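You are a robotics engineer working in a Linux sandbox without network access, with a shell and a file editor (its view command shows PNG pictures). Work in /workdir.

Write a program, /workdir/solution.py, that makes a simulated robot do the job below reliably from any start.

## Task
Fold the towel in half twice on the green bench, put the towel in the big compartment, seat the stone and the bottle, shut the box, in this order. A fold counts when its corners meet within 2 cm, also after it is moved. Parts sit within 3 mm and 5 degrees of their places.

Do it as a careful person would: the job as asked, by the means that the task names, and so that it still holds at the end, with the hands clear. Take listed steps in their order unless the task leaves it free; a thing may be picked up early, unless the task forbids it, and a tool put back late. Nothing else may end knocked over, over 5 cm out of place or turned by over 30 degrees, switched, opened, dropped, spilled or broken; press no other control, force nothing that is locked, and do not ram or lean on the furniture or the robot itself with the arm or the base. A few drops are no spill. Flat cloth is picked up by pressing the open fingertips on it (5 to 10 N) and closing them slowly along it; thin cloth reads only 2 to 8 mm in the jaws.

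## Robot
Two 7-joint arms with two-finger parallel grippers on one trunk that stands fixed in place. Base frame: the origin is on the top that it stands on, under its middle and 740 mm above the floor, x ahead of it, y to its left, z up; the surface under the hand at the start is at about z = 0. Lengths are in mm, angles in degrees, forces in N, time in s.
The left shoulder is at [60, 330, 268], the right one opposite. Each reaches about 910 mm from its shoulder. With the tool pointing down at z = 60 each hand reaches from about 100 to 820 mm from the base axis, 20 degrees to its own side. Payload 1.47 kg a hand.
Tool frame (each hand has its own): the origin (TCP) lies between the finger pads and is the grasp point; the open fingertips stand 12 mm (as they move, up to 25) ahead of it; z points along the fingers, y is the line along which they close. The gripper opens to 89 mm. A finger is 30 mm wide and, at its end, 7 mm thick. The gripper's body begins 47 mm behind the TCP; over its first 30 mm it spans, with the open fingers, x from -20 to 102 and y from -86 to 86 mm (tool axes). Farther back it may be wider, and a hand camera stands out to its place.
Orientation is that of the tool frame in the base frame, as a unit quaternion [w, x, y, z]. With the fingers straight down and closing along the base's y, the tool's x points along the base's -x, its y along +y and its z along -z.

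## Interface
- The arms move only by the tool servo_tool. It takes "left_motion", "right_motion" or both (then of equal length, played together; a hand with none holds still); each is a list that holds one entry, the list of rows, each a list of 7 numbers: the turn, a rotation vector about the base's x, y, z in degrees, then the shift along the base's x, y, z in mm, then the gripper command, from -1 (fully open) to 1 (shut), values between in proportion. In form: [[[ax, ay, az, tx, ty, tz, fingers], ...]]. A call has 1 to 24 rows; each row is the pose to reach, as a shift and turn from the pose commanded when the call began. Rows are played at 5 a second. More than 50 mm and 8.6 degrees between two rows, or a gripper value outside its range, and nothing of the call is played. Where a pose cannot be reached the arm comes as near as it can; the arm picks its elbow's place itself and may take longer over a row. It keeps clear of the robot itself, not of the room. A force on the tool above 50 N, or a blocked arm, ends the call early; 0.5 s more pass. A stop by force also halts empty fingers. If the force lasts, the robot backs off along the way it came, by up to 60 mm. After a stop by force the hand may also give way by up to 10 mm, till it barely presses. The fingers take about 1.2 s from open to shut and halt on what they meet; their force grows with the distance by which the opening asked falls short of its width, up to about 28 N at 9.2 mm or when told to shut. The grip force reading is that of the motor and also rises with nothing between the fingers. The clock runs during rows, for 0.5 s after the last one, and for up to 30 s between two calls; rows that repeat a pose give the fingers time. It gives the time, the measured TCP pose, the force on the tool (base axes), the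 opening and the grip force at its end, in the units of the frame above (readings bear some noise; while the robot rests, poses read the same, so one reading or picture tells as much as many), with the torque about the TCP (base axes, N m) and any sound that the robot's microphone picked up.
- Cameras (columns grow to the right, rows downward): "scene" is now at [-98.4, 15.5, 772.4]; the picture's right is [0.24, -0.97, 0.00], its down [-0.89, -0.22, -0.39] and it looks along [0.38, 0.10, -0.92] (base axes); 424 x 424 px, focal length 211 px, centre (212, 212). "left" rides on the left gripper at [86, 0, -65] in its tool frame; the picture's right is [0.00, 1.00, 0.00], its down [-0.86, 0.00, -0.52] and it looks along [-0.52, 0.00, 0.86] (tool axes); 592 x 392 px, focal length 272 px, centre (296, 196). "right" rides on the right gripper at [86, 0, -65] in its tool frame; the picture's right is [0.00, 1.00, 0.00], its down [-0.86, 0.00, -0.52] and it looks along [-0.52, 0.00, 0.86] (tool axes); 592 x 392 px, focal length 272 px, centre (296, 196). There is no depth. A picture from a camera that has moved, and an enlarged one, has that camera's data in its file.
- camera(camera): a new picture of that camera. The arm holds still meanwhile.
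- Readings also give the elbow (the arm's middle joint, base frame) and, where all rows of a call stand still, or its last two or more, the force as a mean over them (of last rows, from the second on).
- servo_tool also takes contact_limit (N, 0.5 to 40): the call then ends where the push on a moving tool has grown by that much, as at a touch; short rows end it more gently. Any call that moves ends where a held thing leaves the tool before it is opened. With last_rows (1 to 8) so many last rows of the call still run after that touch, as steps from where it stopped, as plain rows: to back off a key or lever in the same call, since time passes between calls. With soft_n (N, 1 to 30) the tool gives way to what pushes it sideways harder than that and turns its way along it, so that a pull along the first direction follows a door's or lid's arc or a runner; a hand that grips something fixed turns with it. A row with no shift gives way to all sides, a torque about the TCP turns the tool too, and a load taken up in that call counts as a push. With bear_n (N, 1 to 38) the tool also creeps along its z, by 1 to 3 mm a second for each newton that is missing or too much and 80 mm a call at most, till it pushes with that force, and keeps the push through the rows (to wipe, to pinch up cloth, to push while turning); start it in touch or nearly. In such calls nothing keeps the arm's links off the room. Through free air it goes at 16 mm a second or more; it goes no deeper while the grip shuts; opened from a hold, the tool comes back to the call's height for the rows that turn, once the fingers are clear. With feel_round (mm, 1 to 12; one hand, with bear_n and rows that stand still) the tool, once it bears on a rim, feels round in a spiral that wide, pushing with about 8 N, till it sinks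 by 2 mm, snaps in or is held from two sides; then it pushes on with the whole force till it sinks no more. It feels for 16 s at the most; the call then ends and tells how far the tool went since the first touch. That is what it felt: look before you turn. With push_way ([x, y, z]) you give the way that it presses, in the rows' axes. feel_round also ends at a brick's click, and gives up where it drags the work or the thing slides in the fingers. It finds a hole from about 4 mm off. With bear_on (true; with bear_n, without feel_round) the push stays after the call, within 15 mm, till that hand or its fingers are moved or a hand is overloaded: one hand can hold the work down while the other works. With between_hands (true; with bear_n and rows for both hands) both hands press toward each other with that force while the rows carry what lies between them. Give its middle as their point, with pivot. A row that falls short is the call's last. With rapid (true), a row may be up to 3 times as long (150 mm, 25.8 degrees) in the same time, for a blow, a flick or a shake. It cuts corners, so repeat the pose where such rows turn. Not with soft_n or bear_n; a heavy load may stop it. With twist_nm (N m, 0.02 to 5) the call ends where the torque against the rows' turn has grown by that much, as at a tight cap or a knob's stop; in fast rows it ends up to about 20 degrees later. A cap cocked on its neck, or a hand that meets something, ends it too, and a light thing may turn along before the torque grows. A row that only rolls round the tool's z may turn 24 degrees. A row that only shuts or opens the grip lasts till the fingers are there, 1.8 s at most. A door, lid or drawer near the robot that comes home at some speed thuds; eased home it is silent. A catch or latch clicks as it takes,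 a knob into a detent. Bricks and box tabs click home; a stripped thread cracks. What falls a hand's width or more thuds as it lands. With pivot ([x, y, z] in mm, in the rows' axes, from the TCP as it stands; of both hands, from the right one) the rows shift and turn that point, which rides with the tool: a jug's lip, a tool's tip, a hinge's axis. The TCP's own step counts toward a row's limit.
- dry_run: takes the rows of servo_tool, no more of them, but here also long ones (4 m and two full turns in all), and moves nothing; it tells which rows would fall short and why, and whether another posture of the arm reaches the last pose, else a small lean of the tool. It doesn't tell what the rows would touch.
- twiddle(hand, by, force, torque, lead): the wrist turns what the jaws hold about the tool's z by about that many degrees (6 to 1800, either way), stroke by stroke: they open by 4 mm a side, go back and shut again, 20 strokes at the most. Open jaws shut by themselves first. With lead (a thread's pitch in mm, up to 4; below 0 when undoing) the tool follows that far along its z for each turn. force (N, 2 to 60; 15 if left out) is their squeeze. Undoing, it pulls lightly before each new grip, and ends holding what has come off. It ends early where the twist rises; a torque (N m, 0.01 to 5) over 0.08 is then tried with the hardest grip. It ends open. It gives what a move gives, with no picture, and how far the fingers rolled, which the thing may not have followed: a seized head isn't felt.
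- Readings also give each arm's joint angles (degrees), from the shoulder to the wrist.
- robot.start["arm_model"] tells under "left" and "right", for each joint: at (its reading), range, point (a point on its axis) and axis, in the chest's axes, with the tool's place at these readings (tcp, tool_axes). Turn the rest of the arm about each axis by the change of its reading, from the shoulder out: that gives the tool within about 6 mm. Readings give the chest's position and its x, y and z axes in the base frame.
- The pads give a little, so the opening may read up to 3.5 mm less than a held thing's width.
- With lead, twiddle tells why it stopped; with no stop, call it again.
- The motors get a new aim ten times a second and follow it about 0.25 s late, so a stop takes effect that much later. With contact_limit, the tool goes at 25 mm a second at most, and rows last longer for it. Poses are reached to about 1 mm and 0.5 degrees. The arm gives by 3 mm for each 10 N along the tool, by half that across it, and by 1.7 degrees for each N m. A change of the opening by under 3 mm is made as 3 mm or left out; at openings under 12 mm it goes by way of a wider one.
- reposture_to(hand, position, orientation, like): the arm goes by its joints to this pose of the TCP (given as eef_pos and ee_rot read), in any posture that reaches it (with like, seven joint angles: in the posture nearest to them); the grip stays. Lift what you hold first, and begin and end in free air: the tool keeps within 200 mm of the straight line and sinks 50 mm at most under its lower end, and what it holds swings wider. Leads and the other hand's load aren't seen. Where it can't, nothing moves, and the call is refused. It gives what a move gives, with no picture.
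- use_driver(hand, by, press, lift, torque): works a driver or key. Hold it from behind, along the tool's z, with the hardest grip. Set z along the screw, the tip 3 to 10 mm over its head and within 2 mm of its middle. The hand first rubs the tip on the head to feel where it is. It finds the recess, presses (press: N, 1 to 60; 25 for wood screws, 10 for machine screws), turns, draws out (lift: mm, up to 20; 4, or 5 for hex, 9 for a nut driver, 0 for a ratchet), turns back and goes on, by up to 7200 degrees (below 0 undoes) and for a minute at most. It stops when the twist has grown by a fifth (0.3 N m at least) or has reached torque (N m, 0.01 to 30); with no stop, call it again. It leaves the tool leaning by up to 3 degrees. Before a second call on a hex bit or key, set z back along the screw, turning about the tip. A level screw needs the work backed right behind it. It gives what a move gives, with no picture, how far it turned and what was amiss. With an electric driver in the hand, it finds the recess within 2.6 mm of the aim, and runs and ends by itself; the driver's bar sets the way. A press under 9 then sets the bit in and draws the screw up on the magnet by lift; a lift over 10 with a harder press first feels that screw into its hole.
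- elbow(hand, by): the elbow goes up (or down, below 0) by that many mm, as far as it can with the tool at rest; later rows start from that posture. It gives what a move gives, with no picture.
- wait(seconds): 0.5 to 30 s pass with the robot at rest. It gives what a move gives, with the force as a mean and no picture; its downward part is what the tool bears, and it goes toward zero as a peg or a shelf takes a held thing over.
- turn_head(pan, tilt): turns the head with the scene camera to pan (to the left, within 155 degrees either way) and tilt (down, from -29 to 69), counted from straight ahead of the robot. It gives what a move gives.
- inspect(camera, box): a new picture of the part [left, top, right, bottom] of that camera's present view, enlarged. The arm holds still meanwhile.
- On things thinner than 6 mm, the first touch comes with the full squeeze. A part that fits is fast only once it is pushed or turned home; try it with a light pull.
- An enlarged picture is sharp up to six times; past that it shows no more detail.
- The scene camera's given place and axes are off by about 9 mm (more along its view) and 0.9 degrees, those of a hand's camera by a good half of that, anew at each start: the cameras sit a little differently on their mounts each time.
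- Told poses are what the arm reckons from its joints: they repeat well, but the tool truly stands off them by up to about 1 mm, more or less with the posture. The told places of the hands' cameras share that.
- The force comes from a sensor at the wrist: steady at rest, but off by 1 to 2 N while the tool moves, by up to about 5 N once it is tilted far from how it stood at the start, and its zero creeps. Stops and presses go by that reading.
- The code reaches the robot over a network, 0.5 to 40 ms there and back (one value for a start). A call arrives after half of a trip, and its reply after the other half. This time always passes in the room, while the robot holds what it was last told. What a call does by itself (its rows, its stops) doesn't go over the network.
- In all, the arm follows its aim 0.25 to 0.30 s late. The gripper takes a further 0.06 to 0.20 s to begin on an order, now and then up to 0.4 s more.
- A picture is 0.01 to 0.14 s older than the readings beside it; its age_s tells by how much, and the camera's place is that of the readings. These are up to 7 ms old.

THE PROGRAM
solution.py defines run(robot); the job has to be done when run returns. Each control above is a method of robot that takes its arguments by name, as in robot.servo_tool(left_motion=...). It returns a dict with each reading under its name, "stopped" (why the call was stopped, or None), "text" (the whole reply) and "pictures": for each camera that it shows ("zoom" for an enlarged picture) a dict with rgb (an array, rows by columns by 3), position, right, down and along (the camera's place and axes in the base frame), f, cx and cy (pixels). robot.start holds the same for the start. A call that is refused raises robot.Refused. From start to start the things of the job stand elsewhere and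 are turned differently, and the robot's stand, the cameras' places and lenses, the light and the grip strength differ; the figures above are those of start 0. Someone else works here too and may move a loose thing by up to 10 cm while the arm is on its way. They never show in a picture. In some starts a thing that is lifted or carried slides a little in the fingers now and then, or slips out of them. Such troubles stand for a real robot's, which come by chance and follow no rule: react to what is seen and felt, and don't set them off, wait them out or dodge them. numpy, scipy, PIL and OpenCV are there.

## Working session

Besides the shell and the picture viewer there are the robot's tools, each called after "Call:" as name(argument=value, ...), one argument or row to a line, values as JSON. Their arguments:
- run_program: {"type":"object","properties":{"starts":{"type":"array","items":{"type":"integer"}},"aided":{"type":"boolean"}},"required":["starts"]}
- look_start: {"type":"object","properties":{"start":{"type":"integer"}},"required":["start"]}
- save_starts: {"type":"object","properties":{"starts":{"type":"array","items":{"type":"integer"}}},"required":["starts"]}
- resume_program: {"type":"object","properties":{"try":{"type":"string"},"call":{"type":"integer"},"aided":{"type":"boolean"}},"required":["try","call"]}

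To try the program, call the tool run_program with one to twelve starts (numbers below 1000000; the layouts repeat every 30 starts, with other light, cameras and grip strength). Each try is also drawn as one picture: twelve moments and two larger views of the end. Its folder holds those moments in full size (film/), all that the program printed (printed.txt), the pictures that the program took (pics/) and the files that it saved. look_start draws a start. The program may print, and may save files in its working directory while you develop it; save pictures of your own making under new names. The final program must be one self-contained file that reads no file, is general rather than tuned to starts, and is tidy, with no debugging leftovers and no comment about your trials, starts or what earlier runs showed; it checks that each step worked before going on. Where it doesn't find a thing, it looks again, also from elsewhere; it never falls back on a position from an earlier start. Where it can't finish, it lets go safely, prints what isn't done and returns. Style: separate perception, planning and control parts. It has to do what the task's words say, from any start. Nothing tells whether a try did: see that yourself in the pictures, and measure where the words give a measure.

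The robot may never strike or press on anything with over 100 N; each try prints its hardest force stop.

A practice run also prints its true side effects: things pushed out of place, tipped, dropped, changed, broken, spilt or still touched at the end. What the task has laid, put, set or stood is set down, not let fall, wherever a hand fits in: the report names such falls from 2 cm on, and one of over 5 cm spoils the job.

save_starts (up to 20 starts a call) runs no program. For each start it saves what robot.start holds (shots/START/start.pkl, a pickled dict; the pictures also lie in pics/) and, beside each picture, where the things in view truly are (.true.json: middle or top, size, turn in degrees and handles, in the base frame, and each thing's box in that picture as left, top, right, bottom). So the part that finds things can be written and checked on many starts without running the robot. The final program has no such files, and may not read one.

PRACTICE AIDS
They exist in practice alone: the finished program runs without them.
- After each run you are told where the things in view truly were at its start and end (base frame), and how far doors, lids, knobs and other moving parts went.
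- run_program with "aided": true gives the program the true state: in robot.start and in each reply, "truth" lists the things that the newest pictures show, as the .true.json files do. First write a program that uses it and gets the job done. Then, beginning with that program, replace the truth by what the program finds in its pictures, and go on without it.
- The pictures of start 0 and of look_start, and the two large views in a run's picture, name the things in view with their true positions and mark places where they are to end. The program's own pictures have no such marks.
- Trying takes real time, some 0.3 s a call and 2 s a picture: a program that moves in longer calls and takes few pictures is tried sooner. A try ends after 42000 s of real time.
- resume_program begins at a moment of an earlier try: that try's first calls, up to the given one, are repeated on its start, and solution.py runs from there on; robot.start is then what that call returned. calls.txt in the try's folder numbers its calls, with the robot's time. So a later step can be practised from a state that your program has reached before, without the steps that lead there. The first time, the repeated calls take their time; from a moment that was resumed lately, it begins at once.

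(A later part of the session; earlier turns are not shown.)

```bash
cd /workdir && for r in 016 017 018 019 020 021 022 023 024 025 026 027 028 029 030 031 032; do echo "== $r"; cut -c1-170 runs/${r}_start19/printed.txt | tail -9; done; cat dev/x1.py | head -70
```

```text
== 016
[pinch] t140.6 real 73 r:[ 438.5 -102.4   25.6] F[-0.5  0.8  7.5] w3.2 g4.8 []
[w50 inset32] t142.3 real 79 r:[ 436.7 -103.8   39.2] F[ 0.  -0.4  0. ] w2.9 g3.8 []
   towel  [[553.0, -374.0, 1.0], [254.0, -338.0, 1.0], [301.0, -36.0, 1.0], [579.0, -84.0, 15.0]] open 0.92 top 29.0 {}
   towel released [[553.0, -374.0, 1.0], [254.0, -338.0, 1.0], [296.0, -37.0, 1.0], [582.0, -87.0, 16.0]] open 0.96 top 16.0 {}
[pinch] t161.2 real 119 r:[ 501.5 -346.1   25.6] F[-1.3 -2.3  7.6] w4.7 g4.7 []
[w44 inset22] t163.2 real 125 r:[ 498.4 -345.8   39.6] F[ 0.  -0.5 -0.5] w2.5 g27.9 []
   towel  [[541.0, -375.0, 19.0], [253.0, -344.0, 1.0], [301.0, -43.0, 1.0], [592.0, -106.0, 16.0]] open 0.93 top 28.0 {}
   towel released [[539.0, -381.0, 1.0], [255.0, -344.0, 1.0], [301.0, -43.0, 1.0], [592.0, -106.0, 16.0]] open 0.95 top 16.0 {}
   towel  [[539.0, -381.0, 1.0], [255.0, -344.0, 1.0], [301.0, -43.0, 1.0], [592.0, -106.0, 16.0]] open 0.95 top 16.0 {}
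== 017
[pinch] t117.2 real 47 r:[441.5 -71.4  25.5] F[-0.9 -1.2  7.7] w4.3 g4.9 []
   towel  [[556.0, -358.0, 1.0], [256.0, -323.0, 1.0], [299.0, -21.0, 1.0], [576.0, -80.0, 17.0]] open 0.94 top 17.0 {}
   towel  [[556.0, -358.0, 1.0], [254.0, -319.0, 1.0], [398.0, -130.0, 2.0], [477.0, -148.0, 12.0]] open 0.64 top 112.0 {}
   towel  [[556.0, -359.0, 1.0], [254.0, -315.0, 1.0], [434.0, -203.0, 3.0], [468.0, -223.0, 19.0]] open 0.48 top 38.0 {}
[over] t123.2 real 77 l:[243.7 592.1 259.9] F[ 0.1 -0.1  0. ] w39.2 g0.0 r:[ 408.1 -312.4   29.8] F[ 0.1 -0.4  0.3] w2.5 g28.0 []
   towel  [[556.0, -359.0, 1.0], [255.0, -314.0, 1.0], [435.0, -199.0, 3.0], [468.0, -222.0, 19.0]] open 0.48 top 37.0 {}
   towel  [[556.0, -359.0, 1.0], [255.0, -314.0, 1.0], [436.0, -200.0, 3.0], [468.0, -223.0, 20.0]] open 0.48 top 37.0 {}
   towel  [[556.0, -359.0, 1.0], [255.0, -314.0, 1.0], [436.0, -200.0, 3.0], [468.0, -223.0, 20.0]] open 0.48 top 37.0 {}
[214, 162]
== 018
   towel  [[536.0, -375.0, 3.0], [264.0, -341.0, 2.0], [304.0, -40.0, 1.0], [561.0, -95.0, 17.0]] open 0.93 top 17.0 {}
   towel  [[535.0, -375.0, 2.0], [443.0, -358.0, 83.0], [483.0, -58.0, 81.0], [561.0, -96.0, 17.0]] open 0.51 top 97.0 {}
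[mid] t125.5 real 82 l:[481.2 -73.7 106.4] F[ 0.2 -0.2 -0.1] w2.5 g27.9 r:[ 445.4 -345.2  108.4] F[ 0.1 -0.3 -0.2] w2.5 g28.4 []
   towel  [[525.0, -380.0, 1.0], [504.0, -365.0, 6.0], [545.0, -65.0, 3.0], [571.0, -86.0, 11.0]] open 0.49 top 19.0 {}
[over] t127.1 real 93 l:[543.7 -80.1  28.9] F[ 0.2 -0.3  0.8] w2.5 g27.6 r:[ 506.6 -351.9   29.5] F[-0.6 -0.5  0.5] w2.5 g27.7 []
   towel  [[530.0, -377.0, 1.0], [526.0, -365.0, 21.0], [546.0, -64.0, 22.0], [561.0, -80.0, 10.0]] open 0.5 top 22.0 {}
[open] t129.6 real 102 l:[543.5 -79.6  29.3] F[ 0.1 -0.2 -0.1] w55.4 g0.0 r:[ 506.5 -352.1   31.6] F[ 0.2 -0.3  0.2] w56.5 g0.0 []
   towel  [[530.0, -377.0, 1.0], [526.0, -365.0, 21.0], [546.0, -64.0, 22.0], [561.0, -80.0, 10.0]] open 0.5 top 22.0 {}
[13, 22]
== 019
[hang] t125.6 real 16 l:[316.2 -64.6 308. ] F[ 0.  -0.3 -0.1] w2.5 g27.8 r:[ 279.4 -337.5  310.1] F[ 0.1 -0.2 -0.2] w2.5 g28.1 []
   towel  [[279.0, -350.0, 1.0], [491.0, -379.0, 115.0], [531.0, -79.0, 113.0], [364.0, -82.0, 7.0]] open 0.71 top 129.0 {}
   towel  [[279.0, -350.0, 1.0], [376.0, -364.0, 80.0], [416.0, -63.0, 78.0], [364.0, -82.0, 7.0]] open 0.54 top 94.0 {}
   towel  [[278.0, -352.0, 1.0], [296.0, -353.0, 7.0], [336.0, -52.0, 5.0], [364.0, -80.0, 1.0]] open 0.47 top 21.0 {}
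[over] t132.9 real 54 l:[333.8 -67.   30.6] F[-0.1 -0.1  0.2] w2.5 g27.2 r:[ 298.  -339.7   32.2] F[ 0.2 -0.5  0. ] w2.5 g28.1 []
   towel  [[278.0, -352.0, 1.0], [290.0, -352.0, 3.0], [327.0, -50.0, 1.0], [369.0, -82.0, 1.0]] open 0.5 top 18.0 {}
[open] t135.2 real 62 l:[333.8 -66.8  31.3] F[ 0.1 -0.3 -0.1] w55.4 g0.1 r:[ 298.  -339.7   33.4] F[-0.2 -0.4  0.5] w56.5 g0.1 []
   towel  [[278.0, -352.0, 1.0], [290.0, -352.0, 3.0], [327.0, -50.0, 1.0], [369.0, -82.0, 1.0]] open 0.5 top 18.0 {}
[array([12.,  0.,  2.]), array([-42.,  32.,   0.])]
== 020
   towel  [[530.0, -377.0, 1.0], [526.0, -366.0, 21.0], [548.0, -64.0, 14.0], [562.0, -78.0, 4.0]] open 0.5 top 21.0 {}
[down] t134.0 real 4 l:[529.8 -78.2  30.2] F[-0.4 -0.2  4.6] w11.9 g0.0 r:[ 492.8 -349.2   31.2] F[ 0.1 -0.2  0.6] w11.5 g0.0 []
[wiped] t136.3 real 16 l:[548.  -80.5  25.7] F[-0.2 -0.9  2.6] w49.7 g0.6 r:[ 511.5 -352.5   25. ] F[-1.   0.3  2.5] w50.0 g0.0 []
   towel  [[538.0, -378.0, 1.0], [552.0, -368.0, 1.0], [561.0, -66.0, 15.0], [565.0, -78.0, 8.0]] open 0.51 top 16.0 {}
   towel  [[537.0, -377.0, 1.0], [547.0, -368.0, 14.0], [561.0, -66.0, 15.0], [564.0, -78.0, 8.0]] open 0.51 top 16.0 {}
[array([10.,  9., 13.]), array([-3., 12.,  7.])]
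   towel  [[537.0, -377.0, 1.0], [547.0, -368.0, 14.0], [561.0, -66.0, 15.0], [564.0, -78.0, 8.0]] open 0.51 top 16.0 {}
== 021
   towel  [[537.0, -377.0, 1.0], [547.0, -368.0, 14.0], [561.0, -66.0, 15.0], [564.0, -78.0, 8.0]] open 0.51 top 16.0 {}
[dragged] t143.3 real 17 l:[ 369.  -114.6   26.8] F[ 0.9 -0.5  2.5] w0.0 g18.1 r:[ 341.5 -287.2   26.1] F[ 1.3 -0.3  2.8] w0.0 g22.7 []
   towel  [[454.0, -370.0, 1.0], [456.0, -363.0, 14.0], [479.0, -62.0, 15.0], [483.0, -73.0, 9.0]] open 0.51 top 16.0 {}
[array([ 2.,  7., 13.]), array([-4., 11.,  6.])]
== 022
   towel  [[411.0, -76.0, 1.0], [419.0, -80.0, 1.0], [413.0, -90.0, 26.0], [425.0, -90.0, 11.0]] open 0.24 top 28.0 {}
[over] t176.2 real 139 l:[412.9 -89.3  32.3] F[ 0.6 -0.4  1.9] w2.9 g9.4 r:[288.9 -78.6  34.2] F[-0.1 -0.2  0.7] w8.3 g25.0 []
   towel  [[410.0, -74.0, 1.0], [422.0, -85.0, 1.0], [424.0, -87.0, 23.0], [425.0, -90.0, 10.0]] open 0.26 top 25.0 {}
[open] t179.4 real 155 l:[412.3 -88.7  32.7] F[0.2 0.  0. ] w55.4 g0.0 r:[288.7 -78.8  35.1] F[ 0.1  0.1 -0.2] w56.2 g0.0 []
   towel  [[410.0, -74.0, 1.0], [422.0, -85.0, 1.0], [420.0, -87.0, 27.0], [424.0, -89.0, 12.0]] open 0.25 top 27.0 {}
[[-9.   9.8 -9.2]
 [ 3.  -1.2 -9.2]
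 [ 1.  -3.2 16.8]
 [ 5.  -5.2  1.8]]
== 023
 [ -0.8 -48.    4. ]
 [ -8.8 -53.    3. ]
 [ 15.2 156.   -1. ]]
[wipe] t170.8 real 95 l:[244.4 592.1 260. ] F[ 0.2 -0.1  0. ] w0.0 g17.3 r:[ 395.7 -363.1   24.5] F[0.1 1.2 2.6] w55.4 g1.3 []
   towel  [[455.0, -367.0, 1.0], [461.0, -360.0, 9.0], [450.0, -367.0, 5.0], [471.0, -157.0, 9.0]] open 0.32 top 27.0 {}
[[ -4.2 -54.2  -5. ]
 [  1.8 -47.2   3. ]
 [ -9.2 -54.2  -1. ]
 [ 11.8 155.8   3. ]]
== 024
   towel released [[463.0, -367.0, 1.0], [455.0, -371.0, 10.0], [478.0, -81.0, 16.0], [483.0, -88.0, 8.0]] open 0.5 top 27.0 {}
[array([-8., -4.,  9.]), array([-5.,  7.,  8.])]
rolled finger heights [ 416.  -114.7    0.9] [419.8 -64.9  -1.8]
[pinch2] t172.4 real 99 l:[490.6 320.6 180.1] F[-0.2 -0.1  0.1] w0.0 g17.9 r:[419.9 -87.7  25.8] F[-1.6  0.   9.6] w5.0 g17.4 []
[up] t173.4 real 106 l:[490.6 320.6 180. ] F[ 0.1 -0.2  0.1] w0.0 g17.8 r:[418.1 -88.8  26. ] F[ 0.4 -0.2  2.2] w5.0 g17.3 []
[rolled] t174.5 real 113 r:[417.4 -89.6  69.5] F[ 0.1 -0.1 -0.2] w5.0 g17.2 []
   towel  [[462.0, -358.0, 1.0], [457.0, -355.0, 13.0], [455.0, -86.0, 81.0], [461.0, -76.0, 37.0]] open 0.45 top 81.0 {}
   towel released [[462.0, -358.0, 1.0], [458.0, -356.0, 12.0], [474.0, -69.0, 31.0], [468.0, -83.0, 12.0]] open 0.48 top 31.0 {}
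[array([-4.,  2., 11.]), array([ 6., 14., 19.])]
== 025
 [-6.8 -9.   0.5]
 [-6.8 15.   3.5]]
   towel  [[458.0, -356.0, 1.0], [463.0, -348.0, 10.0], [448.0, -357.0, 1.0], [448.0, -335.0, 8.0]] open 0.27 top 28.0 {}
[wiped] t174.5 real 135 l:[490.8 320.5 180.2] F[ 0.  -0.1 -0.2] w0.0 g17.9 r:[ 400.  -303.2   26.3] F[0.1 0.4 0.7] w61.9 g0.3 []
   towel  [[458.0, -356.0, 1.0], [463.0, -348.0, 10.0], [448.0, -358.0, 1.0], [448.0, -335.0, 7.0]] open 0.27 top 28.0 {}
[[ 3.8 -6.8 -3.8]
 [ 8.8  1.2  5.2]
 [-6.2 -8.8 -3.8]
 [-6.2 14.2  2.2]]
== 026
[hang] t143.6 real 91 l:[301.8  90.8 304.8] F[ 0.2 -0.3 -0.2] w2.9 g7.3 r:[ 274.9 -108.6  306.7] F[-0.1 -0.4 -0.4] w2.9 g4.2 []
   towel  [[276.0, -161.0, 1.0], [459.0, -160.0, 116.0], [504.0, 116.0, 113.0], [353.0, 107.0, 16.0]] open 0.7 top 128.0 {}
   towel  [[276.0, -161.0, 1.0], [347.0, -153.0, 82.0], [390.0, 128.0, 78.0], [353.0, 107.0, 16.0]] open 0.54 top 93.0 {}
   towel  [[252.0, -167.0, 1.0], [262.0, -163.0, 5.0], [307.0, 115.0, 15.0], [348.0, 96.0, 12.0]] open 0.49 top 29.0 {}
[over] t150.3 real 128 l:[320.3  68.8  38.1] F[ 4.   3.6 21.1] w2.9 g8.4 r:[ 287.5 -126.8   28.7] F[ 0.5 -0.5  0. ] w2.9 g4.1 []
   towel  [[252.0, -169.0, 1.0], [263.0, -168.0, 3.0], [323.0, 120.0, 15.0], [342.0, 94.0, 14.0]] open 0.49 top 26.0 {}
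[open] t152.9 real 144 l:[319.7  68.4  38.2] F[ 0.  -0.2 -0.1] w56.2 g0.1 r:[ 287.7 -126.8   28.8] F[ 0.2 -0.3 -0.2] w56.2 g0.0 []
   towel  [[252.0, -169.0, 1.0], [263.0, -168.0, 3.0], [307.0, 118.0, 14.0], [342.0, 94.0, 13.0]] open 0.5 top 24.0 {}
[array([11.,  1.,  2.]), array([-35.,  24.,   1.])]
== 027
   towel  [[280.0, -621.0, 14.0], [187.0, -448.0, 62.0], [268.0, -628.0, 7.0], [275.0, -611.0, 11.0]] open 0.22 top 98.0 {}
   towel  [[279.0, -623.0, 12.0], [231.0, -476.0, 69.0], [267.0, -628.0, 7.0], [272.0, -613.0, 10.0]] open 0.21 top 75.0 {}
[in] t197.2 real 102 r:[ 231.5 -526.9   37.4] F[ 0.  -0.1  2.1] w10.8 g25.4 []
   towel  [[278.0, -628.0, 13.0], [229.0, -475.0, 71.0], [267.0, -628.0, 7.0], [271.0, -618.0, 10.0]] open 0.23 top 76.0 {}
[[ 16.8 -40.8 -12.2]
 [-32.2 112.2  45.8]
 [  5.8 -40.8 -18.2]
 [  9.8 -30.8 -15.2]]
{'towel': {'name': 'towel', 'centre': [216.0, -563.0, 25.0], 'corners': [[292.0, -509.0, 7.0], [176.0, -491.0, 44.0], [183.0, -647.0, 16.0], [278.0, -628.0, 13.0]], 'top_
== 028
 [  1.   -6.  -18.5]
 [ -7.    4.   21.5]
 [  7.  -10.   10.5]]
   towel  [[332.0, -143.0, 232.0], [333.0, -160.0, 226.0], [325.0, -155.0, 270.0], [337.0, -166.0, 255.0]] open 0.12 top 270.0 {}
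[[  0.2  13.  -13.8]
 [  1.2  -4.  -19.8]
 [ -6.8   1.   24.2]
 [  5.2 -10.    9.2]]
[hang] t202.9 real 76 r:[ 330.  -158.2  251.4] F[-0.3 -0.2 -0.2] w4.3 g27.8 []
== 029
   towel  [[258.0, -523.0, 79.0], [261.0, -540.0, 74.0], [253.0, -536.0, 118.0], [266.0, -545.0, 103.0]] open 0.19 top 118.0 {}
   towel  [[278.0, -503.0, 22.0], [281.0, -519.0, 16.0], [273.0, -515.0, 59.0], [286.0, -524.0, 44.0]] open 0.2 top 59.0 {}
[in] t215.3 real 85 r:[ 277.9 -518.5   40.9] F[-0.5 -0.2  1.2] w4.3 g28.4 []
   towel  [[288.0, -493.0, 7.0], [292.0, -501.0, 7.0], [296.0, -497.0, 50.0], [308.0, -507.0, 32.0]] open 0.23 top 50.0 {}
[[ -8.    6.5 -17. ]
 [ -4.   -1.5 -17. ]
 [  0.    2.5  26. ]
 [ 12.   -7.5   8. ]]
   towel  [[288.0, -493.0, 7.0], [292.0, -501.0, 7.0], [296.0, -497.0, 50.0], [308.0, -507.0, 32.0]] open 0.23 top 50.0 {}
== 030
   towel  [[227.0, -549.0, 27.0], [227.0, -622.0, 14.0], [244.0, -518.0, 106.0], [233.0, -532.0, 82.0]] open 0.16 top 119.0 {}
   towel  [[227.0, -549.0, 27.0], [227.0, -622.0, 14.0], [244.0, -518.0, 106.0], [233.0, -532.0, 82.0]] open 0.16 top 119.0 {}
[in] t211.2 real 110 r:[ 264.5 -576.3   36.9] F[-0.4  0.3  0.1] w9.7 g26.9 []
   towel  [[246.0, -553.0, 7.0], [233.0, -627.0, 14.0], [294.0, -514.0, 22.0], [281.0, -532.0, 7.0]] open 0.21 top 105.0 {}
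[[-17.5   3.5  -5.5]
 [-30.5 -70.5   1.5]
 [ 30.5  42.5   9.5]
 [ 17.5  24.5  -5.5]]
   towel  [[246.0, -553.0, 7.0], [233.0, -627.0, 14.0], [294.0, -514.0, 22.0], [281.0, -532.0, 7.0]] open 0.21 top 105.0 {}
== 031
   towel  [[190.0, -652.0, 7.0], [226.0, -560.0, 16.0], [153.0, -625.0, 30.0], [150.0, -624.0, 14.0]] open 0.2 top 93.0 {}
   towel  [[190.0, -652.0, 7.0], [226.0, -560.0, 16.0], [153.0, -625.0, 30.0], [150.0, -624.0, 14.0]] open 0.2 top 93.0 {}
[in] t217.5 real 155 r:[ 267.1 -620.9   38.1] F[-1.   0.8  4. ] w4.3 g18.1 []
   towel  [[174.0, -668.0, 7.0], [224.0, -556.0, 12.0], [157.0, -633.0, 27.0], [150.0, -625.0, 12.0]] open 0.26 top 38.0 {}
[[ -2.2 -47.5  -7.5]
 [ 47.8  64.5  -2.5]
 [-19.2 -12.5  12.5]
 [-26.2  -4.5  -2.5]]
   towel  [[174.0, -668.0, 7.0], [224.0, -556.0, 12.0], [157.0, -633.0, 27.0], [150.0, -625.0, 12.0]] open 0.26 top 38.0 {}
== 032
[pinch2] t199.2 real 45 l:[244.1 592.4 260.2] F[ 0.2 -0.3  0.1] w55.4 g0.1 r:[ 380.9 -116.6   29. ] F[ 0.8  0.4 10.5] w6.5 g20.9 []
[up] t200.2 real 55 l:[244.1 592.4 260.2] F[ 0.1 -0.2  0.2] w55.4 g0.0 r:[ 379.3 -117.7   29.7] F[1.3 0.3 4.1] w6.5 g21.1 []
   towel  [[378.0, -99.0, 1.0], [393.0, -107.0, 1.0], [397.0, -102.0, 2.0], [395.0, -109.0, 1.0]] open 0.17 top 46.0 {}
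[[-11.0, -15.0, -4.0], [-17.0, 1.0, -4.0], [-24.0, -1.0, -3.0], [-18.0, 3.0, -4.0]]
   towel  [[293.0, -158.0, 193.0], [303.0, -170.0, 182.0], [318.0, -163.0, 206.0], [317.0, -171.0, 199.0]] open 0.12 top 250.0 {}
[[-5.0, -24.0, -22.0], [-4.0, -9.0, -32.0], [-20.0, -4.0, -8.0], [-15.0, 1.0, -16.0]]
[hang] t202.8 real 81 r:[ 305.1 -179.4  239.5] F[-0.2  0.2 -0.6] w6.5 g20.4 []
   towel  [[353.0, -108.0, 1.0], [339.0, -147.0, 1.0], [375.0, -110.0, 8.0], [382.0, -120.0, 1.0]] open 0.21 top 45.0 {}
[[-9.0, 13.0, -2.0], [-23.0, -26.0, -2.0], [13.0, 11.0, 5.0], [20.0, 1.0, -2.0]]
def run(robot):
    place = _S['place'] = Workplace(Spy(robot)); arms = place.arms
    place.survey(); rng = np.random.default_rng(int(abs(place.bench.centre[1]))); out = []
    for hand in HANDS:
        n = 0
        while n < 30:
            sh = SHOULDER[hand if rng.random() < .6 else other(hand)]
            p = at_height((sh[:2] if rng.random() < .75 else np.zeros(2)) + direction(rng.uniform(-110, 110)) * rng.uniform(85, 190), 125.)
            pose = Pose(p, tool_axes(rng.uniform(0, 360), rng.uniform(-42, 42))); j = upright_posture(hand, pose)
            if joint_slack(j) < 1: continue
            g = posture_gap(hand, j, place.room, resting_posture(other(hand)))
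            if not 0 < g < 45 or (g > 30 and joint_slack(j) > 15): continue
            n += 1
            try: place.go(hand, j); ok = 'ok'
            except Trouble as e: ok = str(e)
            out.append((hand, j, ok, arms.joints(hand)))
            try: place.rest(hand)
            except Trouble as e: note('rest', e)
    pickle.dump(out, open('ref.pkl', 'wb'))
```

```bash
cd /workdir && cat > dev/res.py <<'E'
import os, json, fcntl
def pop_variant():
    with open('/workdir/dev/queue.json', 'r+') as f:
        fcntl.flock(f, fcntl.LOCK_EX); q = json.load(f); v = q.pop(0); f.seek(0); f.truncate(); json.dump(q, f)
    return v
def restore(robot, path):
    d = pickle.load(open('/workdir/runs/' + path, 'rb'))
    place = _S['place'] = Workplace(Spy(robot))
    place.bench, place.wall = Rect(**d['bench']), d['wall']
    place.things = {n: Thing(n, Pose(**p)) for n, p in d['things'].items()}
    place.eyes.mounts = d['mounts']
    for t in robot.start.get('truth') or []: _S['truth'][t['name']] = t
    return place, d['stroke'] and (Stroke(**d['stroke'][0]), d['stroke'][1])
def keep(place, stroke=None, station=None):
    pickle.dump(dict(bench=vars(place.bench), wall=place.wall, things={n: vars(t.pose) for n, t in place.things.items()}, mounts=place.eyes.mounts, stroke=stroke and (vars(stroke), station)), open(f"s{_S['calls']:03d}.pkl", 'wb'))
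def KK(): return np.array(_S['truth']['towel']['own_corners'], float)
def tw(tag, frame=None, out=print):
    t = _S['truth'].get('towel'); K = KK(); D = norm(K[:, None] - K)
    L = K if frame is None else np.c_[Rect(frame[:2], frame[2], (0, 0)).inward(K), K[:, 2]]
    out('TOWEL', tag, 'open', t['lies_open'], 'top', t['top_z'], L.round().astype(int).tolist(), 'dist', np.sort(D[np.triu_indices(4, 1)]).round().astype(int).tolist())
FILM = []
def snap(place, hand, box=None, tag=''):
    r = place.arms.robot
    out = r.inspect(camera=hand, box=box) if box else r.camera(camera=hand)
    im = np.ascontiguousarray(list(out['pictures'].values())[0]['rgb']).astype(np.uint8)
    im = cv2.resize(im, (int(im.shape[1] * 300 / im.shape[0]), 300), interpolation=cv2.INTER_AREA)
    cv2.putText(im, tag, (4, 14), 0, 0.5, (255, 255, 0)); FILM.append(im)
    ims = FILM + [np.zeros_like(FILM[0])] * (-len(FILM) % 4); w = max(i.shape[1] for i in ims)
    ims = [np.pad(i, ((0, 0), (0, w - i.shape[1]), (0, 0))) for i in ims]
    cv2.imwrite('strip.png', np.vstack([np.hstack(ims[i:i + 4]) for i in range(0, len(ims), 4)])[..., ::-1])
E
cat > dev/e1.py <<'E'
def run(robot):
  try:
    try: V = pop_variant()
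    except Exception as e: print('no queue', e); V = {}
    print(V)
    place, (stroke, station) = restore(robot, '039_start19/s143.pkl'); arms = place.arms
    T = place.towel = Towel([place.eyes.look('right')], place.bench)
    K = KK(); c = min(T.corners, key=lambda c: norm(c.point - K[:, :2].mean(0)))
    i = c.index + V.get('off', -70); edge = np.r_[T.at(i), T.inward(i, 30)]
    tw('start', edge)
    W = V.get('W', 56.); out = V.get('out', 8.)
    def pose(jaw, w, z=0., h=V.get('h', 3.)):
        inner = W - out - V.get('drag', 0.) * (W - w)
        f = placed(edge, inner - w / 2)
        return jaw.pose(np.r_[f, z, min(np.degrees(np.arctan2(h, w + 7)), 10)], max(w, 3.))
    jaws = [Jaw(h, s) for h in ('right',) for s in (1, -1)]
    jaw = max(jaws, key=lambda j: float(arm_margin(j.hand, upright_posture(j.hand, pose(j, W)), place.room.without('towel'), 56.))); hand = jaw.hand
    print(jaw, edge)
    arms.grip({hand: W}); place.travel(hand, pose(jaw, W, 90.))
    arms.move({hand: pose(jaw, W, 40.)}, settle=1)
    B = [196, 150, 396, 290]
    snap(place, hand, B, 'over')
    arms.move({hand: pose(jaw, W, 6.)}, step=6., contact_limit=6.)
    arms.play({hand: [arms.aim[hand]] * 5}, bear_n=V.get('F', 6.), bear_on=True)
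    dz = arms.pose(hand).point[2] - pose(jaw, W).point[2]; print('dz', dz, arms.force(hand))
    snap(place, hand, B, 'down'); tw('down', edge)
    ws = np.linspace(W, 0, 5)
    for a, b in zip(ws, ws[1:]):
        steps = np.linspace(a, b, 4)[1:]; dz = arms.pose(hand).point[2] - pose(jaw, a).point[2]
        arms.play({hand: [pose(jaw, w, dz) for w in steps]}, {hand: steps}, bear_n=V.get('F', 6.), bear_on=True)
        snap(place, hand, B, f'w{b:.0f}'); tw(f'w{arms.width(hand)} dz{dz:.1f} F{arms.force(hand)}', edge)
    arms.move({hand: pose(jaw, 0., 60.)}, step=15., settle=1); snap(place, hand, None, 'up'); tw(f'up w{arms.width(hand)}', edge)
    arms.move({hand: pose(jaw, 0., 190.).shifted(at_height(60 * direction(edge[2]), 0.))}, step=25., settle=1); snap(place, hand, None, 'hang'); tw('hang', edge)
    arms.move({hand: pose(jaw, 0., 130.).shifted(at_height(90 * direction(edge[2]), 0.))}, step=25.)
    arms.move({hand: pose(jaw, 0., 70.)}, step=20.)
    arms.move({hand: pose(jaw, 0., 6.).shifted(at_height(-30 * direction(edge[2]), 0.))}, step=20., settle=1); snap(place, hand, None, 'laid'); tw('laid', edge)
    arms.grip({hand: 50.}); snap(place, hand, None, 'open'); tw('open', edge)
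    arms.shift(hand, 100 * UP, step=20.); snap(place, hand, None, 'end'); tw('end', edge)
  except Exception: print(traceback.format_exc()[-600:])
E
echo '[{"off":-70},{"off":70}]' > dev/queue.json; chmod 666 dev/queue.json; python3 dev/build.py dev/tail.py dev/res.py dev/e1.py
```

```text
(no output)
```

Call:
resume_program(
  try="039_start19",
  call=143,
  aided=true,
)

```text
start 19: the program ran to its end; ended at 380 s after 28 calls; force stops 0; side effects: none; picture: runs/040_start19/film.png
truly, at the start (base frame, mm): towel middle [291.0, -171.0, 14.0], its own corners [[273.0, -173.0, 1.0], [237.0, -217.0, 13.0], [243.0, -240.0, 10.0], [372.0, -79.0, 1.0]], 30% lying open; green bench top [314.0, -164.0, 0.0], turned -87.0 degrees; cleaning kit box middle [255.0, -574.0, 31.0], turned -89.0 degrees; oilstone middle [37.0, 219.0, 13.0], turned 171.0 degrees; dropper bottle middle [377.0, -21.0, 23.0], turned -50.0 degrees; kit box lid middle [258.0, 199.0, 20.0], turned 176.0 degrees
truly, at the end (base frame, mm): towel middle [337.0, -252.0, 9.0], its own corners [[320.0, -348.0, 1.0], [300.0, -317.0, 1.0], [349.0, -353.0, 1.0], [351.0, -347.0, 2.0]], 27% lying open; green bench top [314.0, -164.0, 0.0], turned -87.0 degrees; big compartment top [224.0, -575.0, 6.0], turned -89.0 degrees; cleaning kit box middle [255.0, -574.0, 31.0], turned -89.0 degrees; oilstone middle [37.0, 219.0, 13.0], turned 171.0 degrees; dropper bottle middle [532.0, -574.0, 14.0], turned -85.0 degrees; kit box lid middle [258.0, 199.0, 20.0], turned 176.0 degrees
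{'off': -70}
TOWEL start open 0.28 top 24.0 [[1, -73, 1], [8, -58, 5], [29, -88, 19], [30, -79, 5]] dist [17, 17, 30, 30, 36, 39]
Jaw(hand='right', side=1, lean=0.0) [ 287.2 -300.1   47.8]
dz 1.6105124141886655 [-2.4  0.6  7.4]
TOWEL down open 0.27 top 25.0 [[1, -73, 1], [8, -58, 4], [28, -88, 19], [30, -79, 5]] dist [16, 16, 30, 30, 36, 38]
TOWEL w41.8 dz1.6 F[-1.2  0.2  5.9] open 0.27 top 25.0 [[1, -73, 1], [9, -59, 3], [27, -88, 18], [30, -81, 4]] dist [16, 17, 30, 30, 35, 38]
TOWEL w26.3 dz1.8 F[-0.6 -1.3  6.7] open 0.26 top 28.0 [[2, -62, 16], [6, -43, 7], [22, -84, 13], [25, -75, 4]] dist [13, 22, 29, 29, 38, 44]
TOWEL w13.7 dz2.1 F[-1.6 -1.6  8.1] open 0.24 top 32.0 [[2, -50, 11], [10, -34, 7], [19, -78, 10], [23, -69, 2]] dist [13, 19, 30, 33, 38, 45]
TOWEL w10.4 dz2.5 F[-2.4 -0.8  7.1] open 0.24 top 33.0 [[8, -45, 9], [17, -30, 6], [24, -77, 9], [28, -67, 2]] dist [13, 18, 31, 35, 39, 47]
TOWEL up w9.7 open 0.22 top 83.0 [[9, -44, 59], [17, -34, 61], [23, -70, 56], [22, -59, 34]] dist [13, 24, 29, 32, 36, 37]
TOWEL hang open 0.12 top 212.0 [[66, -19, 196], [72, -12, 192], [72, -68, 209], [57, -40, 182]] dist [10, 27, 33, 42, 51, 58]
TOWEL laid open 0.23 top 41.0 [[-6, -55, 26], [0, -18, 5], [-4, -75, 14], [6, -72, 3]] dist [15, 23, 31, 43, 54, 57]
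TOWEL open open 0.26 top 26.0 [[-13, -54, 1], [-3, -19, 1], [2, -78, 2], [9, -78, 2]] dist [7, 27, 32, 37, 59, 61]
TOWEL end open 0.27 top 26.0 [[-14, -56, 1], [-4, -21, 1], [2, -81, 1], [8, -79, 2]] dist [6, 29, 31, 37, 59, 61]
```

```bash
cat /workdir/dev/queue.json
```

```text
[{"off": 70}]
```

View /workdir/runs/040_start19/strip.png

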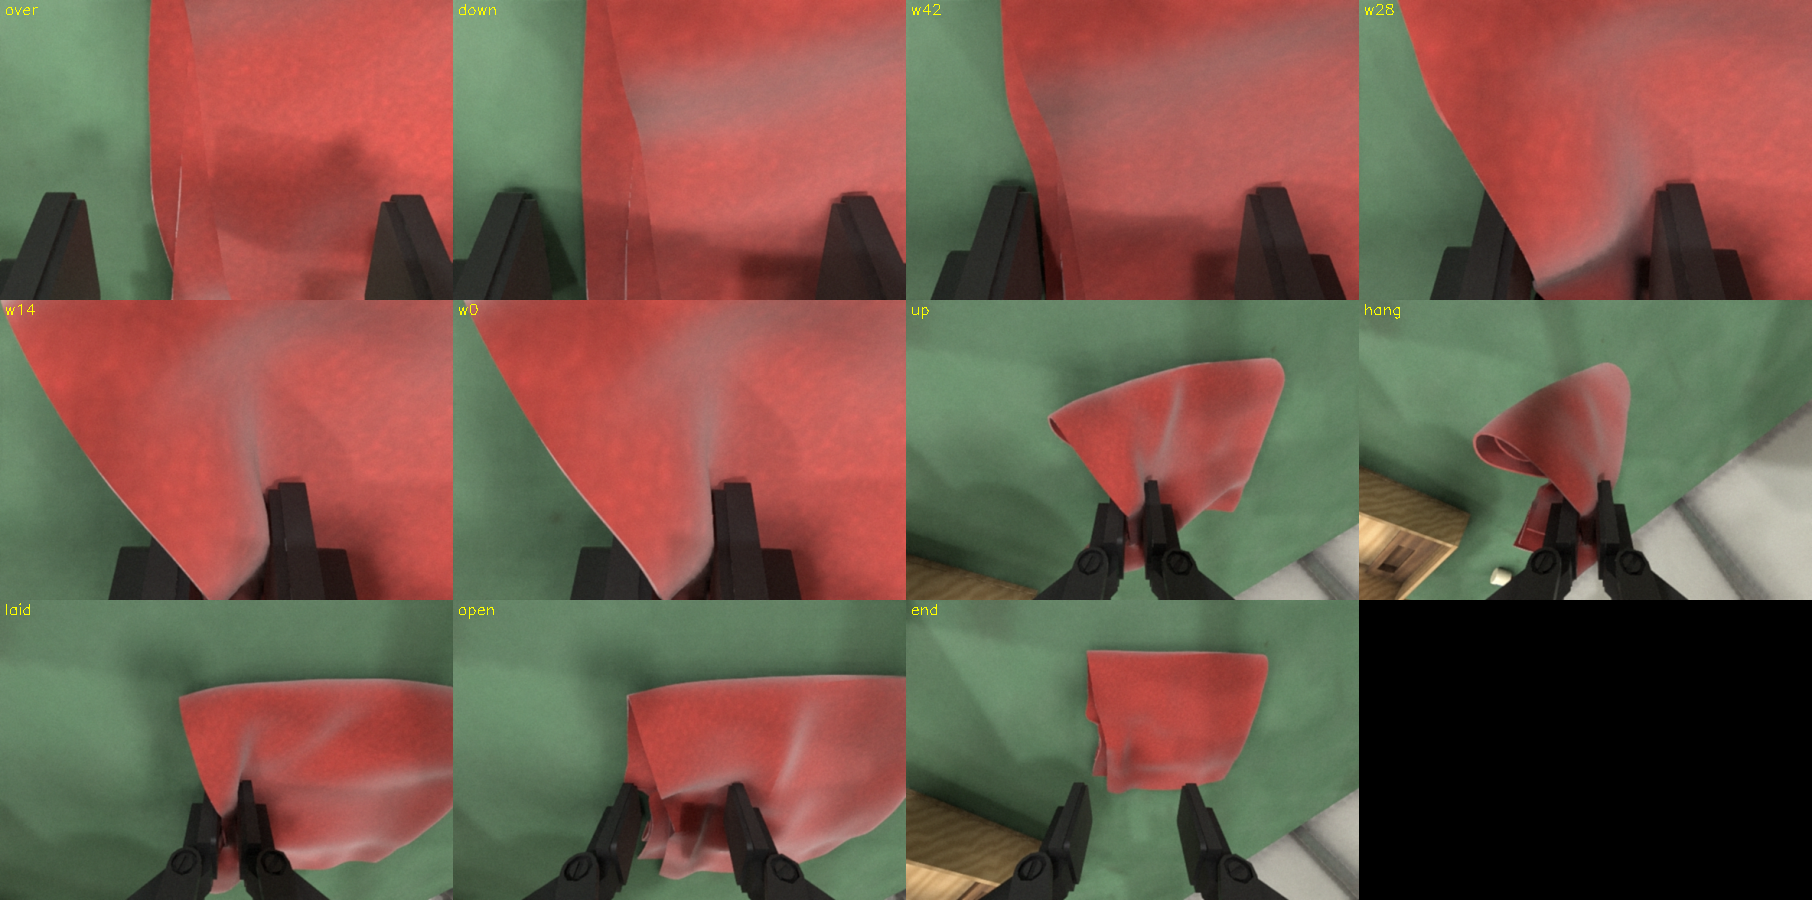

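```bash
cd /workdir && cat > dev/e2.py <<'E'
def run(robot):
  try:
    V = pop_variant(); print(V)
    place, (stroke, station) = restore(robot, V.get('state', '039_start19/s143.pkl')); arms = place.arms
    T = place.towel = Towel([place.eyes.look(V.get('cam', 'right'))], place.bench)
    K = KK(); R = T.prism; m = K[:, :2].mean(0); cs = R.corners(); c = cs[norm(cs - m).argmin()]
    diag = R.yaw + 45 + 90 * np.round((heading(R.centre - c) - R.yaw - 45) / 90)
    ref = np.r_[m, diag]; tw('start', ref)
    if V.get('at') == 'centre': diag += 180; m = T.outline[(T.outline @ direction(diag)).argmin()]
    tip = np.r_[m, diag]
    W = V.get('W', 70.); turned = V.get('turned', 0.)
    def pose(jaw, w, z=0., along=0., lean=0.):
        f = placed(tip, V['inset'] + V.get('anchor', 0.) * (W - w) / 2 + along, 0., turned)
        return replace(jaw, lean=lean).pose(np.r_[f, z, min(np.degrees(np.arctan2(V.get('h', 3.), w + 7)), 10)], max(w, 3.))
    jaws = [Jaw(h, s) for h in (V.get('cam', 'right'),) for s in (1, -1)]
    jaw = max(jaws, key=lambda j: float(arm_margin(j.hand, upright_posture(j.hand, pose(j, W)), place.room.without('towel'), 56.))); hand = jaw.hand
    print(jaw)
    arms.grip({hand: W}); place.travel(hand, pose(jaw, W, 90.))
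    arms.move({hand: pose(jaw, W, 40.)}, settle=1)
    B = [146, 120, 446, 320]
    arms.move({hand: pose(jaw, W, 6.)}, step=6., contact_limit=6.)
    arms.play({hand: [arms.aim[hand]] * 5}, bear_n=V.get('F', 6.), bear_on=True)
    snap(place, hand, B, 'down')
    ws = np.linspace(W, V.get('shut', 0.), 4)
    for a, b in zip(ws, ws[1:]):
        steps = np.linspace(a, b, 5)[1:]; dz = arms.pose(hand).point[2] - pose(jaw, a).point[2]
        arms.play({hand: [pose(jaw, w, dz) for w in steps]}, {hand: steps}, bear_n=V.get('F', 6.), bear_on=True)
        snap(place, hand, B, f'w{b:.0f}'); tw(f'w{arms.width(hand)}', ref)
    w = V.get('shut', 0.)
    arms.move({hand: pose(jaw, w, 70., 10.)}, step=15., settle=1); snap(place, hand, None, 'up'); tw(f'up w{arms.width(hand)}', ref)
    arms.move({hand: pose(jaw, w, 240., 90.)}, step=25., settle=1); snap(place, hand, None, 'hang'); tw('hang', ref)
    p = place.eyes.look('scene').project(arms.pose(hand).point - 110 * UP).astype(int); snap(place, 'scene', [int(x) for x in (*(p - 60), *(p + 60))], 'hang')
    arms.move({hand: pose(jaw, w, 170., 100.)}, step=25.)
    arms.move({hand: pose(jaw, w, 90., 20.)}, step=20.)
    arms.move({hand: pose(jaw, w, 6., -20.)}, step=20., settle=1); snap(place, hand, None, 'laid'); tw('laid', ref)
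    arms.grip({hand: 50.}); snap(place, hand, B, 'open'); tw('open', ref)
    arms.shift(hand, 100 * UP, step=20.); snap(place, hand, [196, 90, 396, 223], 'end'); snap(place, hand, None, 'end'); tw('end', ref)
  except Exception: print(traceback.format_exc()[-600:])
E
echo '[{"inset":8,"W":76,"anchor":1},{"inset":28,"W":88,"turned":90,"h":0},{"at":"centre","inset":14,"W":50,"anchor":0}]' > dev/queue.json; python3 dev/build.py dev/tail.py dev/res.py dev/e2.py
```

```text
(no output)
```

Call:
resume_program(
  try="039_start19",
  call=143,
  aided=true,
)

```text
start 19: the program ran to its end; ended at 381 s after 28 calls; force stops 0; side effects: none; picture: runs/041_start19/film.png
truly, at the start (base frame, mm): towel middle [291.0, -171.0, 14.0], its own corners [[273.0, -173.0, 1.0], [237.0, -217.0, 13.0], [243.0, -240.0, 10.0], [372.0, -79.0, 1.0]], 30% lying open; green bench top [314.0, -164.0, 0.0], turned -87.0 degrees; cleaning kit box middle [255.0, -574.0, 31.0], turned -89.0 degrees; oilstone middle [37.0, 219.0, 13.0], turned 171.0 degrees; dropper bottle middle [377.0, -21.0, 23.0], turned -50.0 degrees; kit box lid middle [258.0, 199.0, 20.0], turned 176.0 degrees
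truly, at the end (base frame, mm): towel middle [341.0, -249.0, 10.0], its own corners [[338.0, -353.0, 1.0], [269.0, -292.0, 2.0], [366.0, -357.0, 16.0], [365.0, -340.0, 11.0]], 30% lying open; green bench top [314.0, -164.0, 0.0], turned -87.0 degrees; big compartment top [224.0, -575.0, 6.0], turned -89.0 degrees; cleaning kit box middle [255.0, -574.0, 31.0], turned -89.0 degrees; oilstone middle [37.0, 219.0, 13.0], turned 171.0 degrees; kit box lid middle [258.0, 199.0, 20.0], turned 176.0 degrees
{'inset': 8, 'W': 76, 'anchor': 1}
TOWEL start open 0.28 top 24.0 [[-9, 13, 1], [6, 17, 5], [-2, -18, 19], [5, -13, 5]] dist [17, 17, 30, 30, 36, 39]
Jaw(hand='right', side=-1, lean=0.0)
TOWEL w49.3 open 0.27 top 24.0 [[-3, 12, 1], [3, 16, 1], [-3, -17, 17], [0, -14, 8]] dist [7, 10, 28, 31, 33, 37]
TOWEL w24.1 open 0.26 top 34.0 [[20, 15, 1], [19, 23, 1], [18, -17, 31], [20, -12, 9]] dist [8, 23, 28, 36, 44, 50]
TOWEL w4.0 open 0.25 top 43.0 [[45, 14, 3], [21, 17, 1], [38, -10, 43], [43, -12, 14]] dist [24, 28, 29, 38, 47, 52]
TOWEL up w3.6 open 0.24 top 107.0 [[56, 17, 67], [12, 24, 1], [49, -7, 107], [54, -9, 78]] dist [28, 29, 47, 80, 94, 116]
TOWEL hang open 0.15 top 277.0 [[136, 17, 236], [54, 59, 25], [129, -6, 277], [134, -9, 247]] dist [28, 30, 48, 230, 246, 271]
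TOWEL laid open 0.27 top 51.0 [[25, 17, 3], [53, 77, 2], [19, -7, 43], [24, -9, 14]] dist [28, 29, 47, 67, 92, 100]
TOWEL open open 0.29 top 44.0 [[5, 17, 1], [52, 79, 2], [-4, -13, 41], [2, -11, 12]] dist [30, 30, 50, 79, 104, 115]
TOWEL end open 0.3 top 42.0 [[-14, 17, 1], [53, 80, 2], [-21, -10, 16], [-4, -11, 11]] dist [18, 32, 32, 92, 108, 118]
```

Call:
resume_program(
  try="039_start19",
  call=143,
  aided=true,
)

```text
start 19: the program ran to its end; ended at 387 s after 28 calls; force stops 0; side effects: none; picture: runs/042_start19/film.png
truly, at the start (base frame, mm): towel middle [291.0, -171.0, 14.0], its own corners [[273.0, -173.0, 1.0], [237.0, -217.0, 13.0], [243.0, -240.0, 10.0], [372.0, -79.0, 1.0]], 30% lying open; green bench top [314.0, -164.0, 0.0], turned -87.0 degrees; cleaning kit box middle [255.0, -574.0, 31.0], turned -89.0 degrees; oilstone middle [37.0, 219.0, 13.0], turned 171.0 degrees; dropper bottle middle [377.0, -21.0, 23.0], turned -50.0 degrees; kit box lid middle [258.0, 199.0, 20.0], turned 176.0 degrees
truly, at the end (base frame, mm): towel middle [349.0, -265.0, 14.0], its own corners [[334.0, -368.0, 30.0], [358.0, -351.0, 1.0], [356.0, -363.0, 24.0], [347.0, -353.0, 22.0]], 22% lying open; green bench top [314.0, -164.0, 0.0], turned -87.0 degrees; big compartment top [224.0, -575.0, 6.0], turned -89.0 degrees; cleaning kit box middle [255.0, -574.0, 31.0], turned -89.0 degrees; oilstone middle [37.0, 219.0, 13.0], turned 171.0 degrees; kit box lid middle [258.0, 199.0, 20.0], turned 176.0 degrees
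{'inset': 28, 'W': 88, 'turned': 90, 'h': 0}
TOWEL start open 0.28 top 24.0 [[-9, 13, 1], [6, 17, 5], [-2, -18, 19], [5, -13, 5]] dist [17, 17, 30, 30, 36, 39]
Jaw(hand='right', side=1, lean=0.0)
TOWEL w58.0 open 0.25 top 32.0 [[1, 25, 16], [4, 6, 1], [-2, -9, 17], [8, 0, 11]] dist [12, 15, 22, 25, 26, 34]
TOWEL w26.3 open 0.21 top 41.0 [[-5, 10, 35], [5, -1, 9], [-3, -11, 28], [8, -9, 29]] dist [10, 22, 22, 23, 24, 30]
TOWEL w7.9 open 0.2 top 46.0 [[-4, 4, 35], [9, -6, 1], [-2, -2, 28], [6, -1, 22]] dist [10, 10, 17, 22, 29, 38]
TOWEL up w7.6 open 0.15 top 109.0 [[6, 5, 100], [17, -2, 63], [9, 0, 92], [17, 1, 86]] dist [10, 10, 18, 23, 30, 39]
TOWEL hang open 0.14 top 280.0 [[85, 6, 270], [98, -2, 234], [88, 1, 263], [97, 2, 257]] dist [9, 11, 18, 23, 31, 39]
TOWEL laid open 0.19 top 48.0 [[-25, 4, 37], [-12, -5, 1], [-23, -1, 29], [-14, 0, 23]] dist [10, 11, 19, 23, 30, 39]
TOWEL open open 0.22 top 43.0 [[-29, 22, 30], [-14, -3, 1], [-26, -1, 24], [-15, 7, 23]] dist [13, 21, 23, 24, 26, 41]
TOWEL end open 0.22 top 42.0 [[-28, 23, 30], [-14, -3, 1], [-26, 0, 24], [-15, 8, 22]] dist [14, 21, 23, 24, 26, 41]
```

Call:
resume_program(
  try="039_start19",
  call=143,
  aided=true,
)

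```text
start 19: the program ran to its end; ended at 385 s after 28 calls; force stops 0; side effects: none; picture: runs/043_start19/film.png
truly, at the start (base frame, mm): towel middle [291.0, -171.0, 14.0], its own corners [[273.0, -173.0, 1.0], [237.0, -217.0, 13.0], [243.0, -240.0, 10.0], [372.0, -79.0, 1.0]], 30% lying open; green bench top [314.0, -164.0, 0.0], turned -87.0 degrees; cleaning kit box middle [255.0, -574.0, 31.0], turned -89.0 degrees; oilstone middle [37.0, 219.0, 13.0], turned 171.0 degrees; dropper bottle middle [377.0, -21.0, 23.0], turned -50.0 degrees; kit box lid middle [258.0, 199.0, 20.0], turned 176.0 degrees
truly, at the end (base frame, mm): towel middle [343.0, -198.0, 15.0], its own corners [[325.0, -223.0, 1.0], [274.0, -239.0, 1.0], [346.0, -287.0, 1.0], [334.0, -269.0, 1.0]], 22% lying open; green bench top [314.0, -164.0, 0.0], turned -87.0 degrees; cleaning kit box middle [255.0, -574.0, 31.0], turned -89.0 degrees; oilstone middle [37.0, 219.0, 13.0], turned 171.0 degrees; kit box lid middle [258.0, 199.0, 20.0], turned 176.0 degrees
{'at': 'centre', 'inset': 14, 'W': 50, 'anchor': 0}
TOWEL start open 0.28 top 24.0 [[-9, 13, 1], [6, 17, 5], [-2, -18, 19], [5, -13, 5]] dist [17, 17, 30, 30, 36, 39]
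Jaw(hand='right', side=1, lean=0.0)
TOWEL w33.5 open 0.28 top 26.0 [[-3, 12, 1], [10, 19, 4], [4, -17, 17], [11, -12, 5]] dist [15, 16, 29, 31, 35, 39]
TOWEL w16.9 open 0.27 top 26.0 [[6, 7, 1], [20, 14, 4], [17, -22, 18], [22, -17, 5]] dist [14, 16, 29, 31, 36, 39]
TOWEL w3.6 open 0.26 top 27.0 [[9, 7, 1], [22, 14, 4], [24, -24, 17], [25, -18, 6]] dist [13, 15, 30, 33, 38, 41]
TOWEL up w3.6 open 0.24 top 81.0 [[19, 11, 1], [32, 18, 3], [30, -20, 17], [33, -14, 4]] dist [15, 15, 30, 32, 37, 41]
TOWEL hang open 0.11 top 251.0 [[114, 14, 50], [126, 44, 55], [66, 5, 69], [76, 0, 68]] dist [11, 33, 45, 53, 68, 73]
TOWEL laid open 0.2 top 48.0 [[117, 18, 1], [109, 70, 1], [60, 6, 8], [69, 14, 1]] dist [14, 48, 53, 58, 68, 80]
TOWEL open open 0.21 top 44.0 [[117, 18, 1], [107, 70, 1], [54, 4, 3], [70, 13, 1]] dist [19, 47, 53, 64, 68, 85]
TOWEL end open 0.22 top 44.0 [[117, 18, 1], [106, 70, 1], [51, 3, 1], [70, 13, 1]] dist [22, 47, 53, 67, 67, 87]
```

```bash
cat /workdir/dev/queue.json
```

```text
[]
```

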